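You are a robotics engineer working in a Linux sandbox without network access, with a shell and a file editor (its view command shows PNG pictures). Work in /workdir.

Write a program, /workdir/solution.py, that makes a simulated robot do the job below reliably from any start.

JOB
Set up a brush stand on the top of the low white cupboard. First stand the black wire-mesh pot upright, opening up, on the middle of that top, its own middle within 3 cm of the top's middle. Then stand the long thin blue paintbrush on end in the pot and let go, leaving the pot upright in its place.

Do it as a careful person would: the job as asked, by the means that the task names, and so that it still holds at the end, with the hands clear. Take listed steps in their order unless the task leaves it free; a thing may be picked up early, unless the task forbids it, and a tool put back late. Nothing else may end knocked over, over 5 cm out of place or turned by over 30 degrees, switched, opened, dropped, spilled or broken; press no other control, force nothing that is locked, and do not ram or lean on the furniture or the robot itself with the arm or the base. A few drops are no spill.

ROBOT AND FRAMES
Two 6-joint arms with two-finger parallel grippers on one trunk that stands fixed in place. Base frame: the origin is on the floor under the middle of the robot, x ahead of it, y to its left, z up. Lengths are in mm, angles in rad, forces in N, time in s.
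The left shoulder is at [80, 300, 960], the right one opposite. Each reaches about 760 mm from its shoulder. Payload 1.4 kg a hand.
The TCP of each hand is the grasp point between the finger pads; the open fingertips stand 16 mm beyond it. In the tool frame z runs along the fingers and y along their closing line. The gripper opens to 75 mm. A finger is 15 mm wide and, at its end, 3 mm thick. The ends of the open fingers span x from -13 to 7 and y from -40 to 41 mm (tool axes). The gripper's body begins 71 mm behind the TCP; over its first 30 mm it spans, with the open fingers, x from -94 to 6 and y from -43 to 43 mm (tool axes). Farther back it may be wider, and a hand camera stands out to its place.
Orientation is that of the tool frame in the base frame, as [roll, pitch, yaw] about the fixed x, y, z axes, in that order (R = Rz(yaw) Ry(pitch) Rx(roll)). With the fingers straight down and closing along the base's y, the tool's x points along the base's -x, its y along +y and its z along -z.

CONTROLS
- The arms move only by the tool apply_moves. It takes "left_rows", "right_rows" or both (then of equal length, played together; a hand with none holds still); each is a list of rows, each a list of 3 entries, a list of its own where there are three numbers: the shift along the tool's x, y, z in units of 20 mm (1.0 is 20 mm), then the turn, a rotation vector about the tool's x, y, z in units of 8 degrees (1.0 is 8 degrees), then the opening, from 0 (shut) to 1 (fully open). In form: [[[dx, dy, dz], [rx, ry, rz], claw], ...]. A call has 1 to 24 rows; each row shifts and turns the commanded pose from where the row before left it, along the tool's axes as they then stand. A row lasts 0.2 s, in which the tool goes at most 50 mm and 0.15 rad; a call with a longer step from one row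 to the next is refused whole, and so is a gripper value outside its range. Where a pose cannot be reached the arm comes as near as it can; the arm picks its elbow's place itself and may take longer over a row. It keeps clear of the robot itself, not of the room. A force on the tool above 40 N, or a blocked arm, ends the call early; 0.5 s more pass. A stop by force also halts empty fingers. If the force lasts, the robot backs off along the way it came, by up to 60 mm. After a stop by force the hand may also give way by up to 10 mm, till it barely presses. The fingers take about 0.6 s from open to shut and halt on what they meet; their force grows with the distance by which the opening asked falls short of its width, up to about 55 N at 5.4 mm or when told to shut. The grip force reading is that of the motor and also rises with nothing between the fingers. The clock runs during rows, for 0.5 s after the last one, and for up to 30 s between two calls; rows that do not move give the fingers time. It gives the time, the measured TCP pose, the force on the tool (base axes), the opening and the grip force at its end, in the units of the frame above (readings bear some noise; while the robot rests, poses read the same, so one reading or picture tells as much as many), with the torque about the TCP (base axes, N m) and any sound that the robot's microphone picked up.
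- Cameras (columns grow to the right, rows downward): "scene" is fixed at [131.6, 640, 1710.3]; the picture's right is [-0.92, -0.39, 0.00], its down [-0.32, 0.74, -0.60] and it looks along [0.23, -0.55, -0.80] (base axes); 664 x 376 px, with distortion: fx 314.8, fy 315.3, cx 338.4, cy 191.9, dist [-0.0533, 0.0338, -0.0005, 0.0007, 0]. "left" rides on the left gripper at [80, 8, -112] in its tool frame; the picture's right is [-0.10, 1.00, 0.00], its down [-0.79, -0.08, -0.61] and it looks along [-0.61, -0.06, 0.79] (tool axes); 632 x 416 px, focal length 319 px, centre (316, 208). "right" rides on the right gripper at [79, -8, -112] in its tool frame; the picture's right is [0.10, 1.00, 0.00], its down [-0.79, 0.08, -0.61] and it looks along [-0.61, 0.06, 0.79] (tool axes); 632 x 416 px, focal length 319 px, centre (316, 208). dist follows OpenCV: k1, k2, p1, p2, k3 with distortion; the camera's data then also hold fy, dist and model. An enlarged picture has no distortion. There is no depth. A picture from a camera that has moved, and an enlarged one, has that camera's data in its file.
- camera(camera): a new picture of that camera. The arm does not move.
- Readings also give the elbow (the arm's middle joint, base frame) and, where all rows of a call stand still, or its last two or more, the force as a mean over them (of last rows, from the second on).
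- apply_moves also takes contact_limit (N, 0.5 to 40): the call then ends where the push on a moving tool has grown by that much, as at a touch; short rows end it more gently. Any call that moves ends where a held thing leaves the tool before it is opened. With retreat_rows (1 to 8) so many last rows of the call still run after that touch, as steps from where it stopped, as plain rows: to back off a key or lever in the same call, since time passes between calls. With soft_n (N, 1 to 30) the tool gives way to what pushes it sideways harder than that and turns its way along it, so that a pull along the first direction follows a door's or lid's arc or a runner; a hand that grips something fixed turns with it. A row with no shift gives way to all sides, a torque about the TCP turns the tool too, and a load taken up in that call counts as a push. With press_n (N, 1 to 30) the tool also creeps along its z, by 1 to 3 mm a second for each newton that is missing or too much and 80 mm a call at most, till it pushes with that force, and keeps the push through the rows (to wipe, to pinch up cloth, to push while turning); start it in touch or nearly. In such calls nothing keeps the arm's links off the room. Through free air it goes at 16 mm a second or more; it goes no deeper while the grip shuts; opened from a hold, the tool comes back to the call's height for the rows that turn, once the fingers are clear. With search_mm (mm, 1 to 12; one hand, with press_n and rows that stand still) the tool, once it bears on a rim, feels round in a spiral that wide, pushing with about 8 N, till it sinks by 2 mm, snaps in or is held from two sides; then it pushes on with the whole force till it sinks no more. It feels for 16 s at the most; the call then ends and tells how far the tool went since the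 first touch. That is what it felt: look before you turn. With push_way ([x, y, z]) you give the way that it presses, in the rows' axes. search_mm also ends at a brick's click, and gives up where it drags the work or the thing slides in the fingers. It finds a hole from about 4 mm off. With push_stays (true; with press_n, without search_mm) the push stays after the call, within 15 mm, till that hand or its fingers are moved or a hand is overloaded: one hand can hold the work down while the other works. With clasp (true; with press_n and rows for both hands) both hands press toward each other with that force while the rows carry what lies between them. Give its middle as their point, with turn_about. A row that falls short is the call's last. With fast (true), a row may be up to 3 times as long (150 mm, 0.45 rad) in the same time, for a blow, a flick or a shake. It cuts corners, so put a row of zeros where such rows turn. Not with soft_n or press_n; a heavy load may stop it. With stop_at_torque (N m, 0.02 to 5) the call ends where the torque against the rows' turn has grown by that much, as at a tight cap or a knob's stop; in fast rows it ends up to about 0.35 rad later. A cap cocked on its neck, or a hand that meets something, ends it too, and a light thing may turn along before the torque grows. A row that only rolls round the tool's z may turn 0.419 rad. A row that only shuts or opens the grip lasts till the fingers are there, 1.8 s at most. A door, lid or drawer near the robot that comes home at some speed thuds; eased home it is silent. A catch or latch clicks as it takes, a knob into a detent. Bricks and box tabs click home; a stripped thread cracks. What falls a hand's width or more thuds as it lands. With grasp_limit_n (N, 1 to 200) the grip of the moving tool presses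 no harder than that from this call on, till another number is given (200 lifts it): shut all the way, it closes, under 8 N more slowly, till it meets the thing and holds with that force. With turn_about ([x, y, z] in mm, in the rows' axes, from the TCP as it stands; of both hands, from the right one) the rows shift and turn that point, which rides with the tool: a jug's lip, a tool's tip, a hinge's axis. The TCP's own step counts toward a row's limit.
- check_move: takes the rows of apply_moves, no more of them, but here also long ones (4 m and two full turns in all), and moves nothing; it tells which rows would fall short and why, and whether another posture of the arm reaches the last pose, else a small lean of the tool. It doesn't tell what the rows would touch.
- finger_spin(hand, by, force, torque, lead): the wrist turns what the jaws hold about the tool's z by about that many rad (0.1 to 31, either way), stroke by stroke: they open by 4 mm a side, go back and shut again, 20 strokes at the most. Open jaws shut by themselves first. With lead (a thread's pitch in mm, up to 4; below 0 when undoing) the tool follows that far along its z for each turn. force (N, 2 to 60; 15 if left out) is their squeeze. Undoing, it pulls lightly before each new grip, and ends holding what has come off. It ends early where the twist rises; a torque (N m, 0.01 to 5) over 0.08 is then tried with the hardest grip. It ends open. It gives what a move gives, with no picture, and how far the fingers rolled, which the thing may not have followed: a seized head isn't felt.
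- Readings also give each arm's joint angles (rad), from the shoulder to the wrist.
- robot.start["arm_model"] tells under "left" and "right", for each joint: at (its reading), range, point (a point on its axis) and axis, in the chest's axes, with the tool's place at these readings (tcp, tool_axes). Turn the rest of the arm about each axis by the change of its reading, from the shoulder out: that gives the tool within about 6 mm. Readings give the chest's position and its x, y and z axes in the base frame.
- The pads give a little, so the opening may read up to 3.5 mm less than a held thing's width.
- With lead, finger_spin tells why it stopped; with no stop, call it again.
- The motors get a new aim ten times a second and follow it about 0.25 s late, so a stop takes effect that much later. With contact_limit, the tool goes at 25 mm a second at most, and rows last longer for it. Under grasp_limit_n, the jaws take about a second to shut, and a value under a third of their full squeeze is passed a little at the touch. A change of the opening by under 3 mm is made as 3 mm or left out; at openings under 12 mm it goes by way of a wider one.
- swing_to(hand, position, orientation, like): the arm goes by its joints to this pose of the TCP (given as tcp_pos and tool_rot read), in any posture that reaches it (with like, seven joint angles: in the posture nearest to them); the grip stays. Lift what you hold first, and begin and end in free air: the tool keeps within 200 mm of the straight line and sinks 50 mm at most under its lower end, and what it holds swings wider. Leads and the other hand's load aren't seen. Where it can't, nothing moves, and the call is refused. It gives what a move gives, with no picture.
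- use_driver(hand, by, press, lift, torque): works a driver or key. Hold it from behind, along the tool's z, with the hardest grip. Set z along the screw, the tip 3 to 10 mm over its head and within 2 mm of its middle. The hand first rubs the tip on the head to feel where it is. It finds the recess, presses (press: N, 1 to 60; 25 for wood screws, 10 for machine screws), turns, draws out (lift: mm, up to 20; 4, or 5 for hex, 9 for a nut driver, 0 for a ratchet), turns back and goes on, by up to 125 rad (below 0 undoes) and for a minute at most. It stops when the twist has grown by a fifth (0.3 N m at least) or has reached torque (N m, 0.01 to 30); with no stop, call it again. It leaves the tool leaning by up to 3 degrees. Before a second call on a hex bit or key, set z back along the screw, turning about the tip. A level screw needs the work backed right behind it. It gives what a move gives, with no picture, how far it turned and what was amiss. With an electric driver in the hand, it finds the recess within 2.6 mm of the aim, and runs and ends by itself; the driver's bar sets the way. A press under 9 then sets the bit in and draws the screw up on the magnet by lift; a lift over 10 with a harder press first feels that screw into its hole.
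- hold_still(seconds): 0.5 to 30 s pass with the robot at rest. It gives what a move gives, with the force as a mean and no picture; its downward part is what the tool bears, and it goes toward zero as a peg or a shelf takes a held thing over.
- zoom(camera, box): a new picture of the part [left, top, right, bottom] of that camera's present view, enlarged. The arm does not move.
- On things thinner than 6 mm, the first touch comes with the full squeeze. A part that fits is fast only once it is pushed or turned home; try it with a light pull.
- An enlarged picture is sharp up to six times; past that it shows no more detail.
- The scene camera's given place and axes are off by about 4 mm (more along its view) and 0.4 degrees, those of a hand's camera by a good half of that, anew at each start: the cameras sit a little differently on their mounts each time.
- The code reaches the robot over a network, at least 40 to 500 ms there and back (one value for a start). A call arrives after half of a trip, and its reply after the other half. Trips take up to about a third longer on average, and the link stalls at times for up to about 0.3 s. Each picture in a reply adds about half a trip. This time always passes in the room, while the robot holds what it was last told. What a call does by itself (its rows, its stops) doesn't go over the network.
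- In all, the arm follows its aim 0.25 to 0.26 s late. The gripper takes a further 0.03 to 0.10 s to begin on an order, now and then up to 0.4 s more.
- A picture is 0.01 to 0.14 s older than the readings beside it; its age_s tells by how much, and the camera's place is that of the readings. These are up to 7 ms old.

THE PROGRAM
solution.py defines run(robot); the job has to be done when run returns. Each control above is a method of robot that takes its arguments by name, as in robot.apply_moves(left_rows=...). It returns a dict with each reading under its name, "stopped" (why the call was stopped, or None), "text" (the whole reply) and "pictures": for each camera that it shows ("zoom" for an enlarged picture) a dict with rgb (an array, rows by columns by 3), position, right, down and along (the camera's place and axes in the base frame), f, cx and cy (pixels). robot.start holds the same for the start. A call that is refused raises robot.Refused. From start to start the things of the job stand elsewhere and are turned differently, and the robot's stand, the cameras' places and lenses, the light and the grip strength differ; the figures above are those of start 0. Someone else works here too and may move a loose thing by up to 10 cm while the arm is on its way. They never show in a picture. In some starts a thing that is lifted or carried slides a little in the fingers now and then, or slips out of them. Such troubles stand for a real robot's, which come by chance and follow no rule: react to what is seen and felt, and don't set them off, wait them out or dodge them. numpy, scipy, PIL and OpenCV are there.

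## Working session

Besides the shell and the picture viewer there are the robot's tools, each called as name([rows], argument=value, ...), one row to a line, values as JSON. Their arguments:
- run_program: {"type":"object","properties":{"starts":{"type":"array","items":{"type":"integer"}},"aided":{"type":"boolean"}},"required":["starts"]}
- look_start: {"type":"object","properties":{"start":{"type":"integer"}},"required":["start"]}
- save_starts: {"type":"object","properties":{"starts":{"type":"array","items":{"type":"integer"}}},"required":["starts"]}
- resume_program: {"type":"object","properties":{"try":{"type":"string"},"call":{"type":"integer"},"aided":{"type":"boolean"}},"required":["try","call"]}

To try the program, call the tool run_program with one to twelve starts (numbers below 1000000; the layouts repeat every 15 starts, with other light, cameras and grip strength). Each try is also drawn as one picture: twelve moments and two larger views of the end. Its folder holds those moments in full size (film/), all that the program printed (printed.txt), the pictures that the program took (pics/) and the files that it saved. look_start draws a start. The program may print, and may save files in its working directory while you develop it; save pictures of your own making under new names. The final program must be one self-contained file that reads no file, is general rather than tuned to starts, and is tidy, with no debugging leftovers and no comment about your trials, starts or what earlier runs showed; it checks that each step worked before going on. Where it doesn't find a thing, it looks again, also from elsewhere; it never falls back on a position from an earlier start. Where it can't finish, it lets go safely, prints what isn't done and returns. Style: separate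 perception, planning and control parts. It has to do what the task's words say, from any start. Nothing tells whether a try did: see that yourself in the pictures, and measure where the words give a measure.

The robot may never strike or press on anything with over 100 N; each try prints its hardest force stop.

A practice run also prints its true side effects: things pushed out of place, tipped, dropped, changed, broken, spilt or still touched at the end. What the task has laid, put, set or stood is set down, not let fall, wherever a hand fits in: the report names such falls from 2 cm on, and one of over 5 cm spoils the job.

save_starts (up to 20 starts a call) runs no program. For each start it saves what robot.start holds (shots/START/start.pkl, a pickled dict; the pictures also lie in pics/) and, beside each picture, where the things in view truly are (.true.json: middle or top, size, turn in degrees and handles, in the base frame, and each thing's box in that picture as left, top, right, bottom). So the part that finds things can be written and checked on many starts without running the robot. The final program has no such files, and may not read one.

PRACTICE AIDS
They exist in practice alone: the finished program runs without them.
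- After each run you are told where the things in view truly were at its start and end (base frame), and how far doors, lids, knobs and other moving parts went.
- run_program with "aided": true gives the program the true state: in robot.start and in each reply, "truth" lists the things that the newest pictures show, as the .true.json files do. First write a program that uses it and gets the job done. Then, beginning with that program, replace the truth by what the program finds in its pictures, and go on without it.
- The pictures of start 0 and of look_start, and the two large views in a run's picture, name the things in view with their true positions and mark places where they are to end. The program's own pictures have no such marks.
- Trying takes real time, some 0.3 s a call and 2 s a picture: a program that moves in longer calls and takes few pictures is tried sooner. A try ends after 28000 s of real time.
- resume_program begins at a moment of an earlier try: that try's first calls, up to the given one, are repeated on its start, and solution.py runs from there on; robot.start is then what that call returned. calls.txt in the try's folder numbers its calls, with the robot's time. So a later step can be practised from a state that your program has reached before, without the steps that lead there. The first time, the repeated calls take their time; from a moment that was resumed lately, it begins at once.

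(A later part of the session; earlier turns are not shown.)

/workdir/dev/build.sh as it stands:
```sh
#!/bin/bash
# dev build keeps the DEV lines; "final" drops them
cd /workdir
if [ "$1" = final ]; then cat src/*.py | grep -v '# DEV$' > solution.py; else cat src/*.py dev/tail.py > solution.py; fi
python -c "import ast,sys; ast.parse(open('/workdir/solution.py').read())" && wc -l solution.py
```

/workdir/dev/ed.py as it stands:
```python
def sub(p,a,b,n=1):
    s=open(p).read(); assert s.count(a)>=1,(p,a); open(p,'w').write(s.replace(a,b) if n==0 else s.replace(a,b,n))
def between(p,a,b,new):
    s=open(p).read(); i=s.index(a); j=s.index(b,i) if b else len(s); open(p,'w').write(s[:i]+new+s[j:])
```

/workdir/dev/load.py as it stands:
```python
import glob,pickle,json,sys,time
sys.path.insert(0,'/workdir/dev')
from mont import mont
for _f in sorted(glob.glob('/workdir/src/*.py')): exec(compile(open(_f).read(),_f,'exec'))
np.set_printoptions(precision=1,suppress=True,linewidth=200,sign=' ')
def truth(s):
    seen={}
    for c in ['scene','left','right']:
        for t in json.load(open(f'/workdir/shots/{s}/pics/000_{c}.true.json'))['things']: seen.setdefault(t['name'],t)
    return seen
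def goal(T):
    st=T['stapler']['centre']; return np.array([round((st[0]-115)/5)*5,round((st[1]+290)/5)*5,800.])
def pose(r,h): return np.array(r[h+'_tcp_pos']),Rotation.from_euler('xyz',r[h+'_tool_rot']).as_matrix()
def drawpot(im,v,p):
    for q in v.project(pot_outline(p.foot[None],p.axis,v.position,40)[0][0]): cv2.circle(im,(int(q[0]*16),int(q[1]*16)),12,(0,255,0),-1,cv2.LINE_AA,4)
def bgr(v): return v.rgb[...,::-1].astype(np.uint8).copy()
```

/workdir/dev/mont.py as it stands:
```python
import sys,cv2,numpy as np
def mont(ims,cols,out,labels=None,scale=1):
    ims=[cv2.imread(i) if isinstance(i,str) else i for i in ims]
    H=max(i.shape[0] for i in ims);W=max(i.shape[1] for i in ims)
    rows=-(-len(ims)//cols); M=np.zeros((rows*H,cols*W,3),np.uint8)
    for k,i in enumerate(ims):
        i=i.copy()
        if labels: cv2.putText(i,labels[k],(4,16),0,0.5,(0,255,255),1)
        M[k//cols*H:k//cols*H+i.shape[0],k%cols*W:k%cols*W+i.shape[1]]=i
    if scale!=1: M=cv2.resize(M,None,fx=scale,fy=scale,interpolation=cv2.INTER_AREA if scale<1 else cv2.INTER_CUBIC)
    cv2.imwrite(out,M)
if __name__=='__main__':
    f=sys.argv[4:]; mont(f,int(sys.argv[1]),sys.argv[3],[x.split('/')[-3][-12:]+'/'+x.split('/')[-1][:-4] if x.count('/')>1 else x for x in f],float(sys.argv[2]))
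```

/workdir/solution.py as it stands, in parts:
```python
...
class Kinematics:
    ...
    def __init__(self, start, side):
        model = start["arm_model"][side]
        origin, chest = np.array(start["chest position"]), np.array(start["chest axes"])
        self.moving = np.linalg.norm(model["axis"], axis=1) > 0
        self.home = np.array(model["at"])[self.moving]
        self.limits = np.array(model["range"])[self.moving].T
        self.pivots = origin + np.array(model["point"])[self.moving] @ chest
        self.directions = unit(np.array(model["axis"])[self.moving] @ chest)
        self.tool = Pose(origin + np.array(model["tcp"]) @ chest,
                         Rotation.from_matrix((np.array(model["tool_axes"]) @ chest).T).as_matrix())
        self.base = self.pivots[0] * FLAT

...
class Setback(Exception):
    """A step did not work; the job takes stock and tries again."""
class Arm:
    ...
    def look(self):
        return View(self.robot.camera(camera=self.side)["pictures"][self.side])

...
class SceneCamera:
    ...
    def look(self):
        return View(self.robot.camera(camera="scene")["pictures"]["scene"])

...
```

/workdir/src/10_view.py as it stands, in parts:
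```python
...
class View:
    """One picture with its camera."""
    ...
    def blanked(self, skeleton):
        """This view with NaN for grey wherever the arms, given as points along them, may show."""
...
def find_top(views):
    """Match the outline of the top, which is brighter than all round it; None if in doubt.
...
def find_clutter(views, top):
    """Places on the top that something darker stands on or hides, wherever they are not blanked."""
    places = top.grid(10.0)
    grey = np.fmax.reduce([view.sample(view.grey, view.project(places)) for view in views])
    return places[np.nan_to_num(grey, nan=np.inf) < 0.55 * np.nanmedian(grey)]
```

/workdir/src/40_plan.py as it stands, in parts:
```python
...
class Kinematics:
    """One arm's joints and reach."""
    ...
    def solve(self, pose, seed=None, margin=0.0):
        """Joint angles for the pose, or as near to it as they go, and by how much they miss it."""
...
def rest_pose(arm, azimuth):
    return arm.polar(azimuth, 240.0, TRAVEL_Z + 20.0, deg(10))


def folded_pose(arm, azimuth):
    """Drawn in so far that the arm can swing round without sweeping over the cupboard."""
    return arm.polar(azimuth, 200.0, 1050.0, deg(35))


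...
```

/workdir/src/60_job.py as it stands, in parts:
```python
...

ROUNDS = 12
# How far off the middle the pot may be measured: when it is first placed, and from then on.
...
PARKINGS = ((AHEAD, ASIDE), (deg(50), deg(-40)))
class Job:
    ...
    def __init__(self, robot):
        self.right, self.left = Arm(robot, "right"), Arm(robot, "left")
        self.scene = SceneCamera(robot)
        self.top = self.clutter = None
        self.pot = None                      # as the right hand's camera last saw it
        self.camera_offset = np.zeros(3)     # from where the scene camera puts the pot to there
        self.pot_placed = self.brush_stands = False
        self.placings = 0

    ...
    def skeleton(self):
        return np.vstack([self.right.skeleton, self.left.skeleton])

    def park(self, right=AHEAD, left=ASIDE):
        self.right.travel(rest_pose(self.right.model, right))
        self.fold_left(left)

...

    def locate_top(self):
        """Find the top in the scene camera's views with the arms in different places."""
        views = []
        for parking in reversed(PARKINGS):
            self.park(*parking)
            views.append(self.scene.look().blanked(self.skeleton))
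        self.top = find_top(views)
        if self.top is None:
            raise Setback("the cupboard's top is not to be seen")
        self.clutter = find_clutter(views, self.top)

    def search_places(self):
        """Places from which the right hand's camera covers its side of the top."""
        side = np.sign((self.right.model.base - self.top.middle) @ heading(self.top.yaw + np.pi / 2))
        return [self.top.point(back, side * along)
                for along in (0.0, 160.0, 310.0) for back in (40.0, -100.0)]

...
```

```bash
cd /workdir; grep -n "move_pot\|set_pot" runs/016_start202/detail.txt | cut -c1-150; cat dev/tail.py | head -60
```

```text
19:  49.8 r swing<travel<line_up_on_pot<move_pot to [556, -196, 948] err [0, -1, 1] Fz -1 w 44.0 lag [-0.2, 0.7, -0.1, -1.0, -0.6, -0.3] 
20:  50.9 r go<line_up_on_pot<move_pot to [556, -195, 938] err [3, 1, 1] Fz 2 w 44.0 lag [0.1, 0.6, 0.4, 0.5, -0.2, 0.1] 
35:  81.5 r swing<travel<line_up_on_pot<move_pot to [530, -144, 948] err [-1, 2, 3] Fz -1 w 44.0 lag [-0.6, 1.0, -0.2, -1.1, -0.8, -0.4] 
36:  82.6 r go<line_up_on_pot<move_pot to [529, -143, 938] err [3, 1, 3] Fz 2 w 44.0 lag [-0.2, 0.4, 1.3, -0.6, -0.4, -0.2] 
38:  86.2 r go<line_up_on_pot<move_pot to [530, -155, 936] err [0, 0, -5] Fz 0 w 44.0 lag [-0.0, -1.2, 0.4, -0.1, 0.1, 0.1] 
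39:  87.3 r settle<go<line_up_on_pot<move_pot to [530, -155, 936] err [0, 0, 0] Fz -1 w 44.0 lag [0.1, -0.7, -0.1, 0.3, 0.1, 0.0] 
41:  90.9 r go<move_pot to [530, -156, 897] err [2, -2, 1] Fz 2 w 44.0 lag [0.1, 0.7, 0.5, 0.0, -0.0, -0.2] 
42:  91.9 r settle<go<move_pot to [530, -156, 897] err [1, -1, 0] Fz 1 w 44.0 lag [0.4, 0.6, 0.5, 0.6, 0.4, 0.2] 
43:  95.2 r grip<move_pot to [531, -158, 896] err [-1, 0, -1] Fz 3 w 5.9 lag [0.2, 0.6, 0.3, 0.4, 0.3, 0.1] 
44:  96.6 r go<lift<move_pot to [530, -158, 919] err [-5, -1, -6] Fz -4 w 5.9 lag [0.2, -0.6, -1.3, 0.1, 0.4, 0.3] 
45:  97.8 r settle<go<lift<move_pot to [530, -158, 919] err [1, -1, 2] Fz -1 w 5.9 lag [0.2, -0.4, -0.2, -0.6, 0.1, 0.3] 
46: 100.2 r go<move_pot to [537, 69, 919] err [0, -128, 8] Fz 0 w 0.0 lag [11.1, 18.5, -28.9, 12.6, -0.7, -0.5] ['stopped in row 6 (right hand): the h
47: 101.4 r grip<set_pot_down<move_pot to [537, -59, 927] err [0, 0, 0] Fz 0 w 35.9 lag [0.0, -0.0, 0.0, -0.0, -0.0, -0.1] 
48: 103.2 r go<lift<set_pot_down<move_pot to [537, -59, 967] err [1, 0, -2] Fz -2 w 35.9 lag [0.0, -1.0, -0.4, 0.4, 0.0, 0.0] 
60: 123.3 r swing<travel<line_up_on_pot<move_pot to [534, -65, 948] err [0, 3, 2] Fz 1 w 45.1 lag [-0.1, 0.6, -0.2, -0.5, -0.3, -0.5] 
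61: 124.4 r go<line_up_on_pot<move_pot to [533, -64, 939] err [1, -1, 1] Fz 2 w 45.1 lag [-0.2, 0.9, 0.2, -0.0, -0.0, -0.1] 
63: 128.2 r go<line_up_on_pot<move_pot to [535, -76, 937] err [0, 0, -4] Fz 1 w 45.1 lag [-0.1, -1.1, 0.4, -0.1, 0.0, 0.5] 
65: 131.6 r go<move_pot to [535, -78, 897] err [1, 1, 3] Fz 1 w 45.1 lag [-0.3, 0.9, 0.8, -0.6, 0.1, 0.1] 
66: 132.6 r settle<go<move_pot to [535, -78, 897] err [1, 0, 2] Fz 2 w 45.1 lag [-0.1, 0.8, 0.6, -0.4, -0.2, -0.4] 
67: 135.7 r grip<move_pot to [536, -78, 898] err [0, 0, -2] Fz 1 w 5.1 lag [-0.1, 0.5, 0.2, -0.1, -0.2, -0.2] 
68: 137.1 r go<lift<move_pot to [536, -79, 920] err [-5, -3, -10] Fz -5 w 5.1 lag [-0.2, -1.0, -1.3, -0.2, -0.5, -0.2] 
69: 138.1 r settle<go<lift<move_pot to [536, -79, 920] err [0, -1, 0] Fz -3 w 5.1 lag [-0.1, -0.8, -0.1, -1.1, -0.3, 0.2] 
70: 140.2 r go<move_pot to [538, 71, 920] err [4, -75, 14] Fz 0 w 0.0 lag [6.4, 12.7, -18.7, 8.5, -0.5, 0.2] ['stopped in row 4 (right hand): the held
71: 141.4 r grip<set_pot_down<move_pot to [542, -4, 935] err [0, 0, 0] Fz 0 w 35.9 lag [0.0, -0.1, 0.2, -0.2, 0.0, 0.0] 
72: 143.3 r go<lift<set_pot_down<move_pot to [542, -4, 974] err [0, 0, -3] Fz -3 w 35.9 lag [0.1, -1.0, -0.5, 0.3, 0.0, 0.1] 
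81: 155.1 r swing<travel<line_up_on_pot<move_pot to [552, -41, 948] err [1, -3, 1] Fz -1 w 45.1 lag [0.5, 0.7, -0.2, -1.0, -0.1, -0.1] 
82: 156.1 r go<line_up_on_pot<move_pot to [551, -40, 939] err [1, 1, 5] Fz 2 w 45.1 lag [0.2, 1.0, 0.7, -0.2, 0.3, 0.3] 
83: 157.1 r settle<go<line_up_on_pot<move_pot to [551, -40, 939] err [-1, -1, -5] Fz 1 w 45.1 lag [0.1, 0.3, 0.3, 0.4, -0.1, 0.1] 
84: 158.1 r settle<go<line_up_on_pot<move_pot to [551, -40, 939] err [1, 0, -3] Fz -1 w 45.1 lag [-0.1, -0.9, -0.7, 0.6, -0.4, -0.1] 
86: 162.4 r go<move_pot to [553, -51, 898] err [0, 0, 2] Fz 2 w 45.1 lag [-0.1, 1.0, 0.1, 0.0, -0.1, 0.1] 
87: 165.6 r grip<move_pot to [554, -51, 899] err [0, 0, 0] Fz 0 w 4.9 lag [-0.1, 0.6, 0.1, 0.1, -0.1, 0.1] 
88: 167.0 r go<lift<move_pot to [554, -51, 923] err [-6, -3, -14] Fz -4 w 4.9 lag [-0.1, -1.4, -1.4, -0.1, -0.1, 0.0] 
89: 168.3 r settle<go<lift<move_pot to [554, -51, 923] err [1, 2, 2] Fz -2 w 5.7 lag [0.0, -0.7, -0.3, -0.3, -0.1, 0.1] 
90: 169.8 r go<move_pot to [538, 71, 923] err [19, -104, 18] Fz 0 w 0.0 lag [9.8, 13.9, -20.2, 9.7, 0.5, 0.5] ['stopped in row 2 (right hand): the hel
91: 171.2 r grip<set_pot_down<move_pot to [557, -32, 941] err [0, 0, 0] Fz 0 w 35.9 lag [0.0, 0.0, -0.0, 0.0, -0.1, -0.1] 
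92: 173.0 r go<lift<set_pot_down<move_pot to [557, -33, 981] err [0, -1, -2] Fz -4 w 35.9 lag [0.1, -0.7, -0.7, 0.6, -0.0, -0.0] 
101: 185.1 r swing<travel<line_up_on_pot<move_pot to [559, -35, 948] err [-3, 1, -5] Fz -1 w 45.1 lag [-0.0, 0.6, -1.2, -0.3, -0.4, -0.5] 
102: 186.1 r go<line_up_on_pot<move_pot to [559, -34, 939] err [1, 0, 1] Fz 2 w 45.1 lag [-0.1, 0.9, 0.1, 0.2, -0.2, -0.2] 
104: 189.9 r go<line_up_on_pot<move_pot to [560, -46, 937] err [0, 0, -4] Fz 2 w 45.1 lag [-0.1, -1.1, 0.3, -0.1, 0.3, 0.3] 
105: 190.9 r settle<go<line_up_on_pot<move_pot to [560, -46, 937] err [0, 1, -1] Fz -2 w 45.1 lag [-0.1, -0.8, -0.6, 0.6, 0.1, 0.2] 
107: 195.3 r go<move_pot to [561, -47, 897] err [0, 0, 3] Fz 3 w 45.1 lag [-0.2, 1.1, 0.5, -0.6, -0.5, -0.1] 
108: 196.3 r settle<go<move_pot to [561, -47, 897] err [2, 1, 2] Fz 2 w 45.1 lag [-0.2, 0.8, 0.0, 0.2, -0.4, 0.4] 
109: 197.3 r settle<go<move_pot to [561, -47, 897] err [1, 0, 0] Fz 0 w 45.1 lag [-0.1, 0.6, -0.7, 1.0, -0.0, 0.3] 
110: 200.6 r grip<move_pot to [562, -47, 898] err [-1, 0, -1] Fz 0 w 5.1 lag [-0.0, 0.5, -0.3, -0.0, 0.3, 0.1] 
111: 202.1 r go<lift<move_pot to [561, -47, 921] err [-5, -1, -12] Fz -4 w 5.1 lag [-0.1, -1.8, -0.2, -1.1, 0.2, 0.1] 
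112: 203.0 r settle<go<lift<move_pot to [561, -47, 921] err [-2, -1, 0] Fz -1 w 5.1 lag [-0.2, -0.5, 0.6, -1.1, 0.0, -0.0] 
113: 205.2 r go<move_pot to [538, 71, 921] err [0, 0, 5] Fz -3 w 5.1 lag [0.1, 1.3, -0.7, 0.5, -0.1, -0.1] 
114: 206.2 r settle<go<move_pot to [538, 71, 921] err [2, 0, 2] Fz 0 w 5.1 lag [-0.0, 0.4, 0.3, -0.2, -0.1, 0.5] 
115: 207.7 r touch_down<set_pot_down<move_pot to [538, 71, 904] err [1, 1, 2] Fz 1 w 5.1 lag [0.0, 0.2, 2.0, -1.8, -0.1, 0.4] 
116: 208.8 r touch_down<set_pot_down<move_pot to [538, 71, 900] err [2, 1, -2] Fz 4 w 5.1 lag [-0.1, 0.7, -0.6, 1.6, -0.2, 0.2] 
117: 209.8 r touch_down<set_pot_down<move_pot to [539, 72, 892] err [5, 4, 7] Fz 2 w 5.1 lag [-0.0, 0.1, 0.6, 1.3, -0.2, 0.2] 
118: 211.2 r touch_down<set_pot_down<move_pot to [538, 71, 900] err [2, 1, -1] Fz 0 w 5.1 lag [-0.2, 0.1, -1.2, 1.9, -0.4, 0.0] 
119: 212.4 r grip<set_pot_down<move_pot to [540, 72, 898] err [0, 0, 1] Fz -1 w 36.2 lag [-0.1, 0.1, -0.5, 0.4, -0.0, -0.0] 
120: 214.3 r go<lift<set_pot_down<move_pot to [540, 72, 939] err [2, 1, 1] Fz -1 w 36.2 lag [-0.0, -0.8, -0.2, 0.7, 0.1, 0.1] 


def dev_move(arm, path, aim, last):
    import inspect
    r = arm.reading
    names = [f.function for f in inspect.stack()[2:7] if f.function not in ('straight', "run", "<module>", "advance")]
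    known = ('time_s','tcp_pos','tool_rot','ft_force','torque','width','finger_force','joint angles','elbow','chest position','chest axes','stops so far')
    extra = [l for l in r['text'].split('\n') if l.split(':')[0].replace('left_','').replace('right_','') not in known and 'joints allow' not in l and 'mean force' not in l]
    print(f"{r['time_s']:6.1f}", arm.side[0], "<".join(names), "to", path[-1].position.round().astype(int).tolist(), "err", (arm.pose.position - path[-1].position).round().astype(int).tolist(),
          "Fz", round(r[arm.side + '_ft_force'][2]), "w", r[arm.side + '_width'], "lag", np.degrees(aim - arm.joints).round(1).tolist() if last else "", extra or "")


_run = run


def run(robot):
    """Keeps the reply of run_program short: the details go to a file."""
    import contextlib, io, traceback
    text = io.StringIO()
    try:
        with contextlib.redirect_stdout(text):
            _run(robot)
    finally:
        open("detail.txt", "w").write(text.getvalue())
        for line in text.getvalue().split("\n"):
            if line[:1].isalpha() or "['" in line or '["' in line:
                print(line[-230:])


class _Spy:
    """Keeps the last truth of an aided run."""
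    def __init__(self, robot):
        self._robot, self.truth = robot, None

    def __getattr__(self, name):
        value = getattr(self._robot, name)
        if name not in ("camera", "zoom"):
            return value

        def call(**k):
            reply = value(**k)
            self.truth, self.picture = reply.get("truth"), reply["pictures"]
            return reply
        return call


_measure, _dumps, _run2 = Job.measure_held, [], run


def _measure_held(self, held):
    import pickle
    before = held
    held, pot = _measure(self, held)
    spy = self.right.robot
    if spy.truth:
        _dumps.append(dict(picture=spy.picture["left"], truth=spy.truth, pose=(self.right.pose.position, self.right.pose.axes), before=(before.end, before.axis),
                           held=(held.end, held.axis), pot=(self.pot.foot, self.pot.axis), seen=(pot.foot, pot.axis)))
        pickle.dump(_dumps, open("held.pkl", "wb"))
    return held, pot
```

View /workdir/runs/016_start202/film.png

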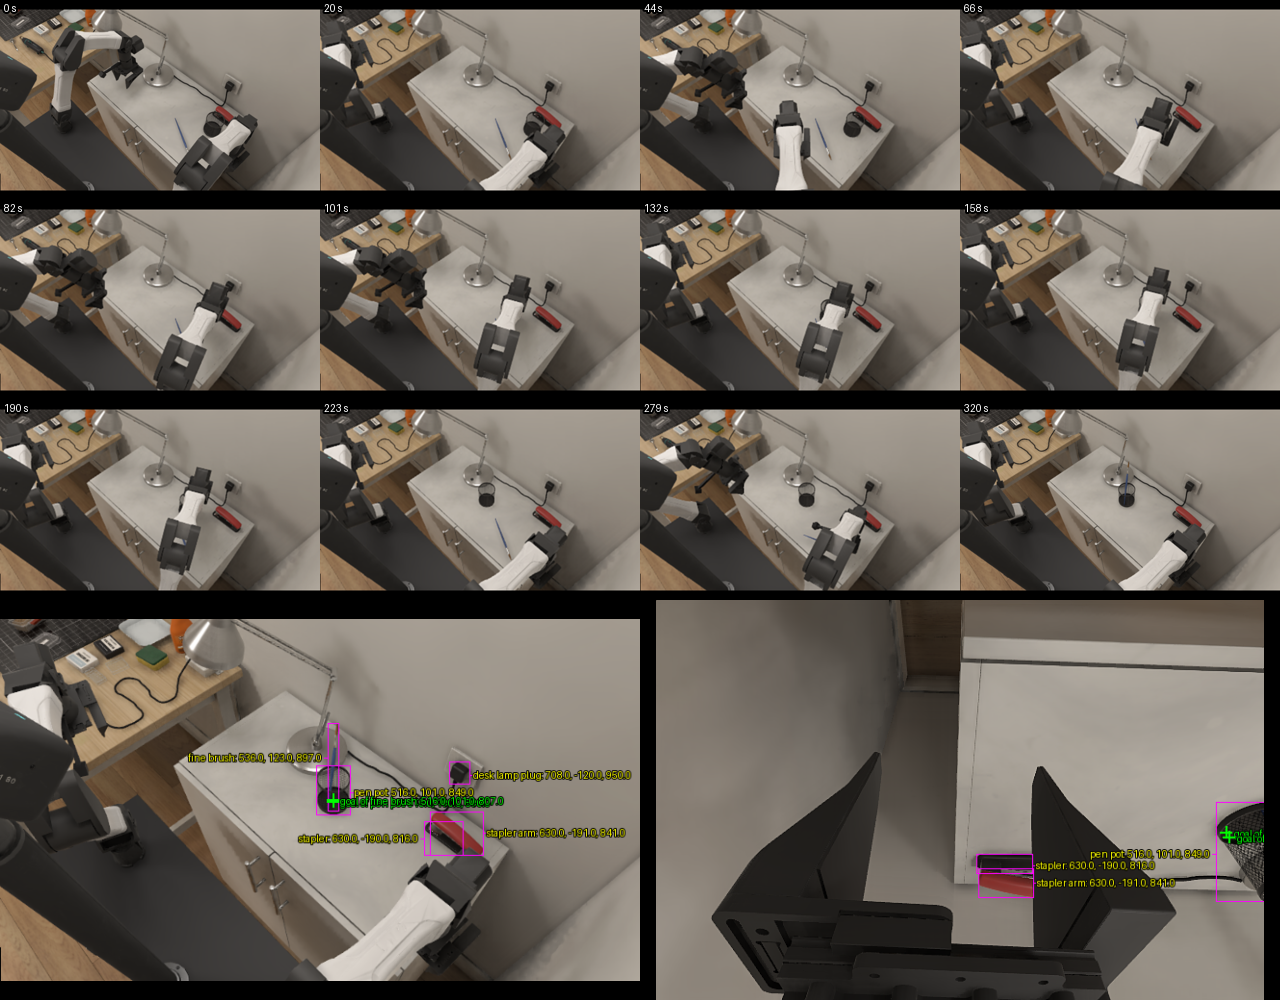

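```bash
cd /workdir; cat > dev/t_top3.py <<'E'
exec(open('/workdir/dev/load.py').read())
import re,io,contextlib,os
from multiprocessing import Pool
def loadv(f):
    d=json.load(open(f+'.json')); d['rgb']=cv2.imread(f+'.png')[...,::-1]; return View(d)
st0=pickle.load(open('/workdir/shots/0/start.pkl','rb')); KR,KL=Kinematics(st0,'right'),Kinematics(st0,'left')
sk=lambda K,p:K.skeleton(K.solve(p)[0])
S=[np.vstack([KR.skeleton(KR.home),KL.skeleton(KL.home)])]+[np.vstack([sk(KR,rest_pose(KR,r)),sk(KL,folded_pose(KL,l))]) for r,l in reversed(PARKINGS)]
def one(R):
    fs=sorted(glob.glob(R+'/pics/*_scene.png')); vs=[loadv(f[:-4]).blanked(k) for f,k in zip(fs,S)]
    with contextlib.redirect_stdout(io.StringIO()) as o: find_top(vs[1:]); top=find_top(vs)
    return f'{R[9:]} '+' | '.join(l.strip() for l in o.getvalue().strip().split('\n'))+f' clutter {len(find_clutter(vs[1:],top))} {len(find_clutter(vs,top))}'
with Pool(2) as p:
    for o in p.imap(one,sorted(glob.glob('/workdir/runs/016_*'))): print(o,flush=True)
E
python dev/t_top3.py
```

```text
runs/016_start110 top [ 516.9  101.5  800. ] -0.5 0.547 0.209 | top [ 516.9  101.5  800. ] -0.5 0.547 0.209 clutter 492 490
runs/016_start202 top [ 514.  102.  800.] 0.0 0.827 0.317 | top [ 514.  102.  800.] 0.0 0.831 0.317 clutter 210 207
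runs/016_start203 top [ 556.   131.5  800. ] -0.5 0.744 0.315 | top [ 556.   131.5  800. ] -0.5 0.747 0.317 clutter 107 107
runs/016_start207 top [ 516.  152.  800.] 0.0 0.824 0.313 | top [ 516.  152.  800.] 0.0 0.827 0.309 clutter 191 192
runs/016_start215 top [ 515.2   96.5  800. ] 0.5 0.652 0.292 | top [ 515.2   96.5  800. ] 0.5 0.656 0.293 clutter 460 457
runs/016_start216 top [ 487.5   84.   800. ] 0.0 0.599 0.216 | top [ 487.5   84.   800. ] 0.0 0.654 0.231 clutter 171 166
runs/016_start219 top [ 565.6  101.2  800. ] 0.0 0.826 0.314 | top [ 565.6  101.2  800. ] 0.0 0.823 0.315 clutter 200 195
runs/016_start222 top [ 508.  152.  800.] 0.0 0.839 0.32 | top [ 508.  152.  800.] 0.0 0.841 0.32 clutter 190 190
runs/016_start228 top [ 510.  102.  800.] 0.0 0.679 0.241 | top [ 510.  102.  800.] 0.0 0.677 0.24 clutter 179 179
runs/016_start231 top [ 464.5   93.7  800. ] 0.0 0.598 0.211 | top [ 463.4   93.7  800. ] -0.5 0.669 0.251 clutter 188 187
runs/016_start236 top [ 462.  150.  800.] 0.0 0.472 0.167 | top [ 462.  150.  800.] 0.0 0.529 0.216 clutter 275 274
runs/016_start239 top [ 455.4  164.   800. ] -0.5 0.894 0.327 | top [ 455.4  162.   800. ] -0.5 0.9 0.326 clutter 174 174
```

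```bash
cd /workdir; python - <<'E'
exec(open('dev/ed.py').read())
J='src/60_job.py'
sub(J,'ROUNDS = 12','ROUNDS = 16')
sub(J,'''        self.top = self.clutter = None
''','''        self.first_view = self.scene.first.blanked(self.skeleton)
        self.top = self.clutter = None
''')
between(J,'    def locate_top(self):','    def search_places','''    def locate_top(self):
        """Find the top in the scene camera's views with the arms in different places."""
        views = [self.first_view]
        for parking in (*reversed(PARKINGS), np.mean(PARKINGS, axis=0)):
            self.park(*parking)
            views.append(self.scene.look().blanked(self.skeleton))
            if len(views) > len(PARKINGS) and (top := find_top(views)):
                self.top, self.clutter = top, find_clutter(views, top)
                return
        raise Setback("the cupboard's top is not to be seen")

''')
import pickle
st=pickle.load(open('shots/215/start.pkl','rb'))
open('dev/resume_tail.py','w').write('''

_run3 = run


class _Resumed:
    def __init__(self, robot):
        self._robot = robot
        self.start = dict(robot.start)
        self.start.setdefault("arm_model", %r)
        if "scene" not in self.start.get("pictures", {}):
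            self.start["pictures"] = robot.camera(camera="scene")["pictures"]

    def __getattr__(self, name):
        return getattr(self._robot, name)


def run(robot):
    print("Keys", list(robot.start))
    _run3(_Resumed(robot))
''' % st['arm_model'])
E
dev/build.sh; cat dev/resume_tail.py >> solution.py; tail -4 runs/013_start110/calls.txt
```

```text
1402 solution.py
92 163.5 s apply_moves
93 168.1 s apply_moves
94 168.4 s zoom
95 173.2 s apply_moves
```

resume_program(try="013_start110", call=95)

```text
start 110: the program ran to its end; ended at 273 s after 42 calls; force stops 0; side effects: none; picture: runs/017_start110/film.png
truly, at the start (base frame, mm): pen pot middle [521.0, -201.0, 849.0], turned -15.0 degrees; craft cupboard top top [515.0, 100.0, 800.0], turned -90.0 degrees; fine brush middle [399.0, -186.0, 805.0], turned 72.0 degrees; desk lamp switch middle [551.0, 244.0, 822.0], slid to -0.0 (shut 0.0, open 2.0); desk lamp middle [540.0, 329.0, 1028.0], turned -140.0 degrees; stapler arm middle [630.0, -191.0, 841.0], turned to -0.0 degrees (shut 0.0, open 9.0); stapler middle [630.0, -190.0, 816.0], turned -90.0 degrees; desk lamp plug middle [708.0, -120.0, 950.0], turned -90.0 degrees; desk lamp cord middle [680.0, -10.0, 821.0]
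truly, at the end (base frame, mm): pen pot middle [513.0, 99.0, 849.0], turned 16.0 degrees; craft cupboard top top [515.0, 100.0, 800.0], turned -90.0 degrees; fine brush middle [534.0, 120.0, 896.0], turned 46.0 degrees; stapler arm middle [630.0, -191.0, 841.0], turned to -0.0 degrees (shut 0.0, open 9.0); stapler middle [630.0, -190.0, 816.0], turned -90.0 degrees; desk lamp plug middle [708.0, -120.0, 950.0], turned -90.0 degrees
truly, parts that move: desk lamp switch slides from 0 (shut) to 2 (open) mm: -0 at the start, -0 to -0 on the way, -0 at the end; stapler arm turns from 0 (shut) to 9 (open) degrees: -0 at the start, -0 to -0 on the way, -0 at the end; right craft cupboard door turns from 0 (shut) to 108 (open) degrees: 0 at the start, 0 to 0 on the way, 0 at the end
Keys ['stopped', 'text', 'time_s', 'left_tcp_pos', 'left_tool_rot', 'left_ft_force', 'left_torque', 'left_width', 'left_finger_force', 'left_joint angles', 'left_elbow', 'right_tcp_pos', 'right_tool_rot', 'right_ft_force', 'right_torque', 'right_width', 'right_finger_force', 'right_joint angles', 'right_elbow', "right joints allow a turn about the tool's z of", 'chest position', 'chest axes', 'pictures', 'arm_model']
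The pot is 105 mm from the middle of the top.
The pot is 3 mm from the middle of the top.
Done: the pot stands on the middle of the top with the brush in it.
```

```bash
cd /workdir; dev/build.sh final; awk 'length>105 {print FILENAME":"FNR": "length": "$0}' solution.py; grep -n "dev_\|DEV\|open(\|_Spy\|_Resumed" solution.py; md5sum solution.py; cp solution.py dev/final_b.py; python - <<'E'
import ast,re
s=open('/workdir/solution.py').read(); t=ast.parse(s); names=set()
for n in ast.walk(t):
    if isinstance(n,(ast.FunctionDef,ast.ClassDef)): names.add(n.name)
    if isinstance(n,ast.Name) and isinstance(n.ctx,ast.Store): names.add(n.id)
    if isinstance(n,ast.Attribute) and isinstance(n.ctx,ast.Store): names.add(n.attr)
print('unused',[n for n in sorted(names) if len(re.findall(r'\b'+re.escape(n)+r'\b',s))<2])
E
sed -n '/^# The job/,/# The pot\./p' solution.py
```

```text
1327 solution.py
b73578937a2d0c26121648a80b8e8f69  solution.py
unused ['run']
# The job
# ---------------------------------------------------------------------------------------------

ROUNDS = 16
# How far off the middle the pot may be measured: when it is first placed, and from then on.
AIM_TOLERANCE, END_TOLERANCE = 15.0, 22.0
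# Where the right and the left arm point while they keep out of the way: as a rule, and otherwise.
AHEAD, ASIDE = 0.0, deg(70)
PARKINGS = ((AHEAD, ASIDE), (deg(50), deg(-40)))


class Job:
    """The right arm does the work; the left one lends its camera and otherwise keeps aside."""

    def __init__(self, robot):
        self.right, self.left = Arm(robot, "right"), Arm(robot, "left")
        self.scene = SceneCamera(robot)
        self.first_view = self.scene.first.blanked(self.skeleton)
        self.top = self.clutter = None
        self.pot = None                      # as the right hand's camera last saw it
        self.camera_offset = np.zeros(3)     # from where the scene camera puts the pot to there
        self.pot_placed = self.brush_stands = False
        self.placings = 0

    def advance(self):
        """Take stock, and do the next thing that is not done. True when all is done."""
        if self.top is None:
            self.locate_top()
        view = self.locate_pot()
        self.brush_stands = self.check_brush(view)
        shift = self.measure_pot_shift()
        lenient = self.pot_placed or self.brush_stands or self.placings >= 3
        self.pot_placed = np.linalg.norm(shift) < (END_TOLERANCE if lenient else AIM_TOLERANCE)
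        print(f"The pot is {np.linalg.norm(shift):.0f} mm from the middle of the top.")
        if not self.pot_placed:
            if self.brush_stands or not self.clear_middle():
                self.move_pot(shift)
        elif not self.brush_stands:
            self.stand_brush()
        return self.pot_placed and self.brush_stands

    # The left arm.

    def fold_left(self, azimuth):
        arm, model = self.left, self.left.model
        if arm.is_at(folded_pose(model, azimuth)):
            return
        present = model.azimuth(arm.pose.position)
        if arm.height < TRAVEL_Z:
            arm.go(model.polar(present, 180.0, TRAVEL_Z, deg(10)))
        arm.swing(folded_pose(model, present))
        arm.swing(folded_pose(model, azimuth))

    def ready_left(self):
        self.fold_left(self.left.model.azimuth(watch_pose(self.left.model, self.pot.foot).position))

    def watch_pot(self):
        """The left hand's view of the pot and what is over it, and the pot as it sees it."""
        pose = watch_pose(self.left.model, self.pot.foot)
        if not self.left.is_at(pose):
            self.ready_left()
            self.left.swing(pose)
        view = self.left.look()
        return view, find_pot_by_hand(view, self.pot.foot * FLAT + UP * TOP_Z, 50.0)

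    # Finding things.

    @property
    def skeleton(self):
        return np.vstack([self.right.skeleton, self.left.skeleton])

    def park(self, right=AHEAD, left=ASIDE):
        self.right.travel(rest_pose(self.right.model, right))
        self.fold_left(left)

    def uncover(self, point):
        """Take the arms out of the scene camera's line of sight to the point; tells whether they are."""
        self.fold_left(ASIDE)
        for parking in PARKINGS:
            if not self.scene.sees_past(self.skeleton, point):
                self.park(*parking)
        return self.scene.sees_past(self.skeleton, point)

    def locate_top(self):
        """Find the top in the scene camera's views with the arms in different places."""
        views = [self.first_view]
        for parking in (*reversed(PARKINGS), np.mean(PARKINGS, axis=0)):
            self.park(*parking)
            views.append(self.scene.look().blanked(self.skeleton))
            if len(views) > len(PARKINGS) and (top := find_top(views)):
                self.top, self.clutter = top, find_clutter(views, top)
                return
        raise Setback("the cupboard's top is not to be seen")

    def search_places(self):
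        """Places from which the right hand's camera covers its side of the top."""
        side = np.sign((self.right.model.base - self.top.middle) @ heading(self.top.yaw + np.pi / 2))
        return [self.top.point(back, side * along)
                for along in (0.0, 160.0, 310.0) for back in (40.0, -100.0)]

    def likely_pot_places(self):
        if self.pot is not None:
            yield self.pot.foot
        for parking in PARKINGS:
            self.park(*parking)
            hint = find_pot_in_scene(self.scene.look(), self.top.grid(4.0), 0.6)
            if hint is not None:
                yield hint
        yield from self.search_places()

    def look_at(self, place):
        pose = look_pose(self.right.model, place)
        if pose is None:
            return None
        self.right.opening = FULL_OPENING
        self.right.travel(pose)
        return self.right.look()

    def locate_pot(self):
        """Find the pot with the right hand's camera; gives the view in which it was found."""
        for place in self.likely_pot_places():
            for _ in range(3):
                view = self.look_at(place)
                pot = view and find_pot_by_hand(view, place * FLAT + UP * TOP_Z, 130.0)
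                if pot is None:
                    break
                if flat_distance(pot.foot, place) < 45.0:
                    self.pot = pot
                    return view
                place = pot.foot
        self.pot_placed = self.brush_stands = False
        raise Setback("no upright pot is to be seen")

    def measure_pot_shift(self):
        """From the pot to the top's middle, both seen by the scene camera wherever it can."""
        seen = self.pot_in_scene((self.pot.foot - self.camera_offset) * FLAT + UP * TOP_Z)
        if seen is not None:
            self.camera_offset = (self.pot.foot - seen) * FLAT
        return (self.top.middle + self.camera_offset - self.pot.foot) * FLAT

    def pot_in_scene(self, expected):
        """The pot's foot near this place; close to it, a partly hidden pot will do."""
        if not self.uncover(expected + UP * POT_HEIGHT / 2):
            return None
        view = self.scene.zoom(places_round(expected, 80.0, [0.0, POT_HEIGHT], 40.0))
        seen = find_pot_in_scene(view, places_round(expected, 70.0, [0.0], 4.0), 0.6)
        if seen is None:
            seen = find_pot_in_scene(view, places_round(expected, 16.0, [0.0], 4.0), 0.35)
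        return seen

    def brush_in_scene(self):
        view = self.scene.zoom(self.top.grid(40.0))
        return self.on_top(find_brush(view, self.top.middle + UP * BRUSH_RADIUS, UP, TOP_LENGTH * 0.6))

    def brush_by_hand(self, view, place):
        return self.on_top(find_brush(view, place * FLAT + UP * (TOP_Z + BRUSH_RADIUS), UP, 260.0))

    def look_for_brush(self, place):
        view = self.look_at(place)
        return view and self.brush_by_hand(view, place)

    def on_top(self, brush):
        """The brush if it can be lying there: not off the top, and not through the pot."""
        if brush is None or self.top.margin(brush.middle) < -2 * DOOR_THICKNESS:
            return None
        return brush if brush.distance(self.pot.foot * FLAT + UP * TOP_Z) > POT_RADIUS / 2 else None

    def locate_brush(self):
        for parking in PARKINGS:
            self.park(*parking)
            if brush := self.brush_in_scene():
                return brush
        for place in self.search_places():
            if brush := self.look_for_brush(place):
                return brush
        raise Setback("the brush is not to be seen on the top")

    def check_brush(self, view):
        """Whether the brush stands in the pot, judged by both hands' cameras."""
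        sighting = brush_sighting(view, self.pot)
        if sighting is None or flat_distance(self.pot.foot, self.top.middle) > 130.0:
            return False
        side_view, pot = self.watch_pot()
        return brush_is_inside(sighting, brush_sighting(side_view, pot or self.pot))

    # The pot.
```

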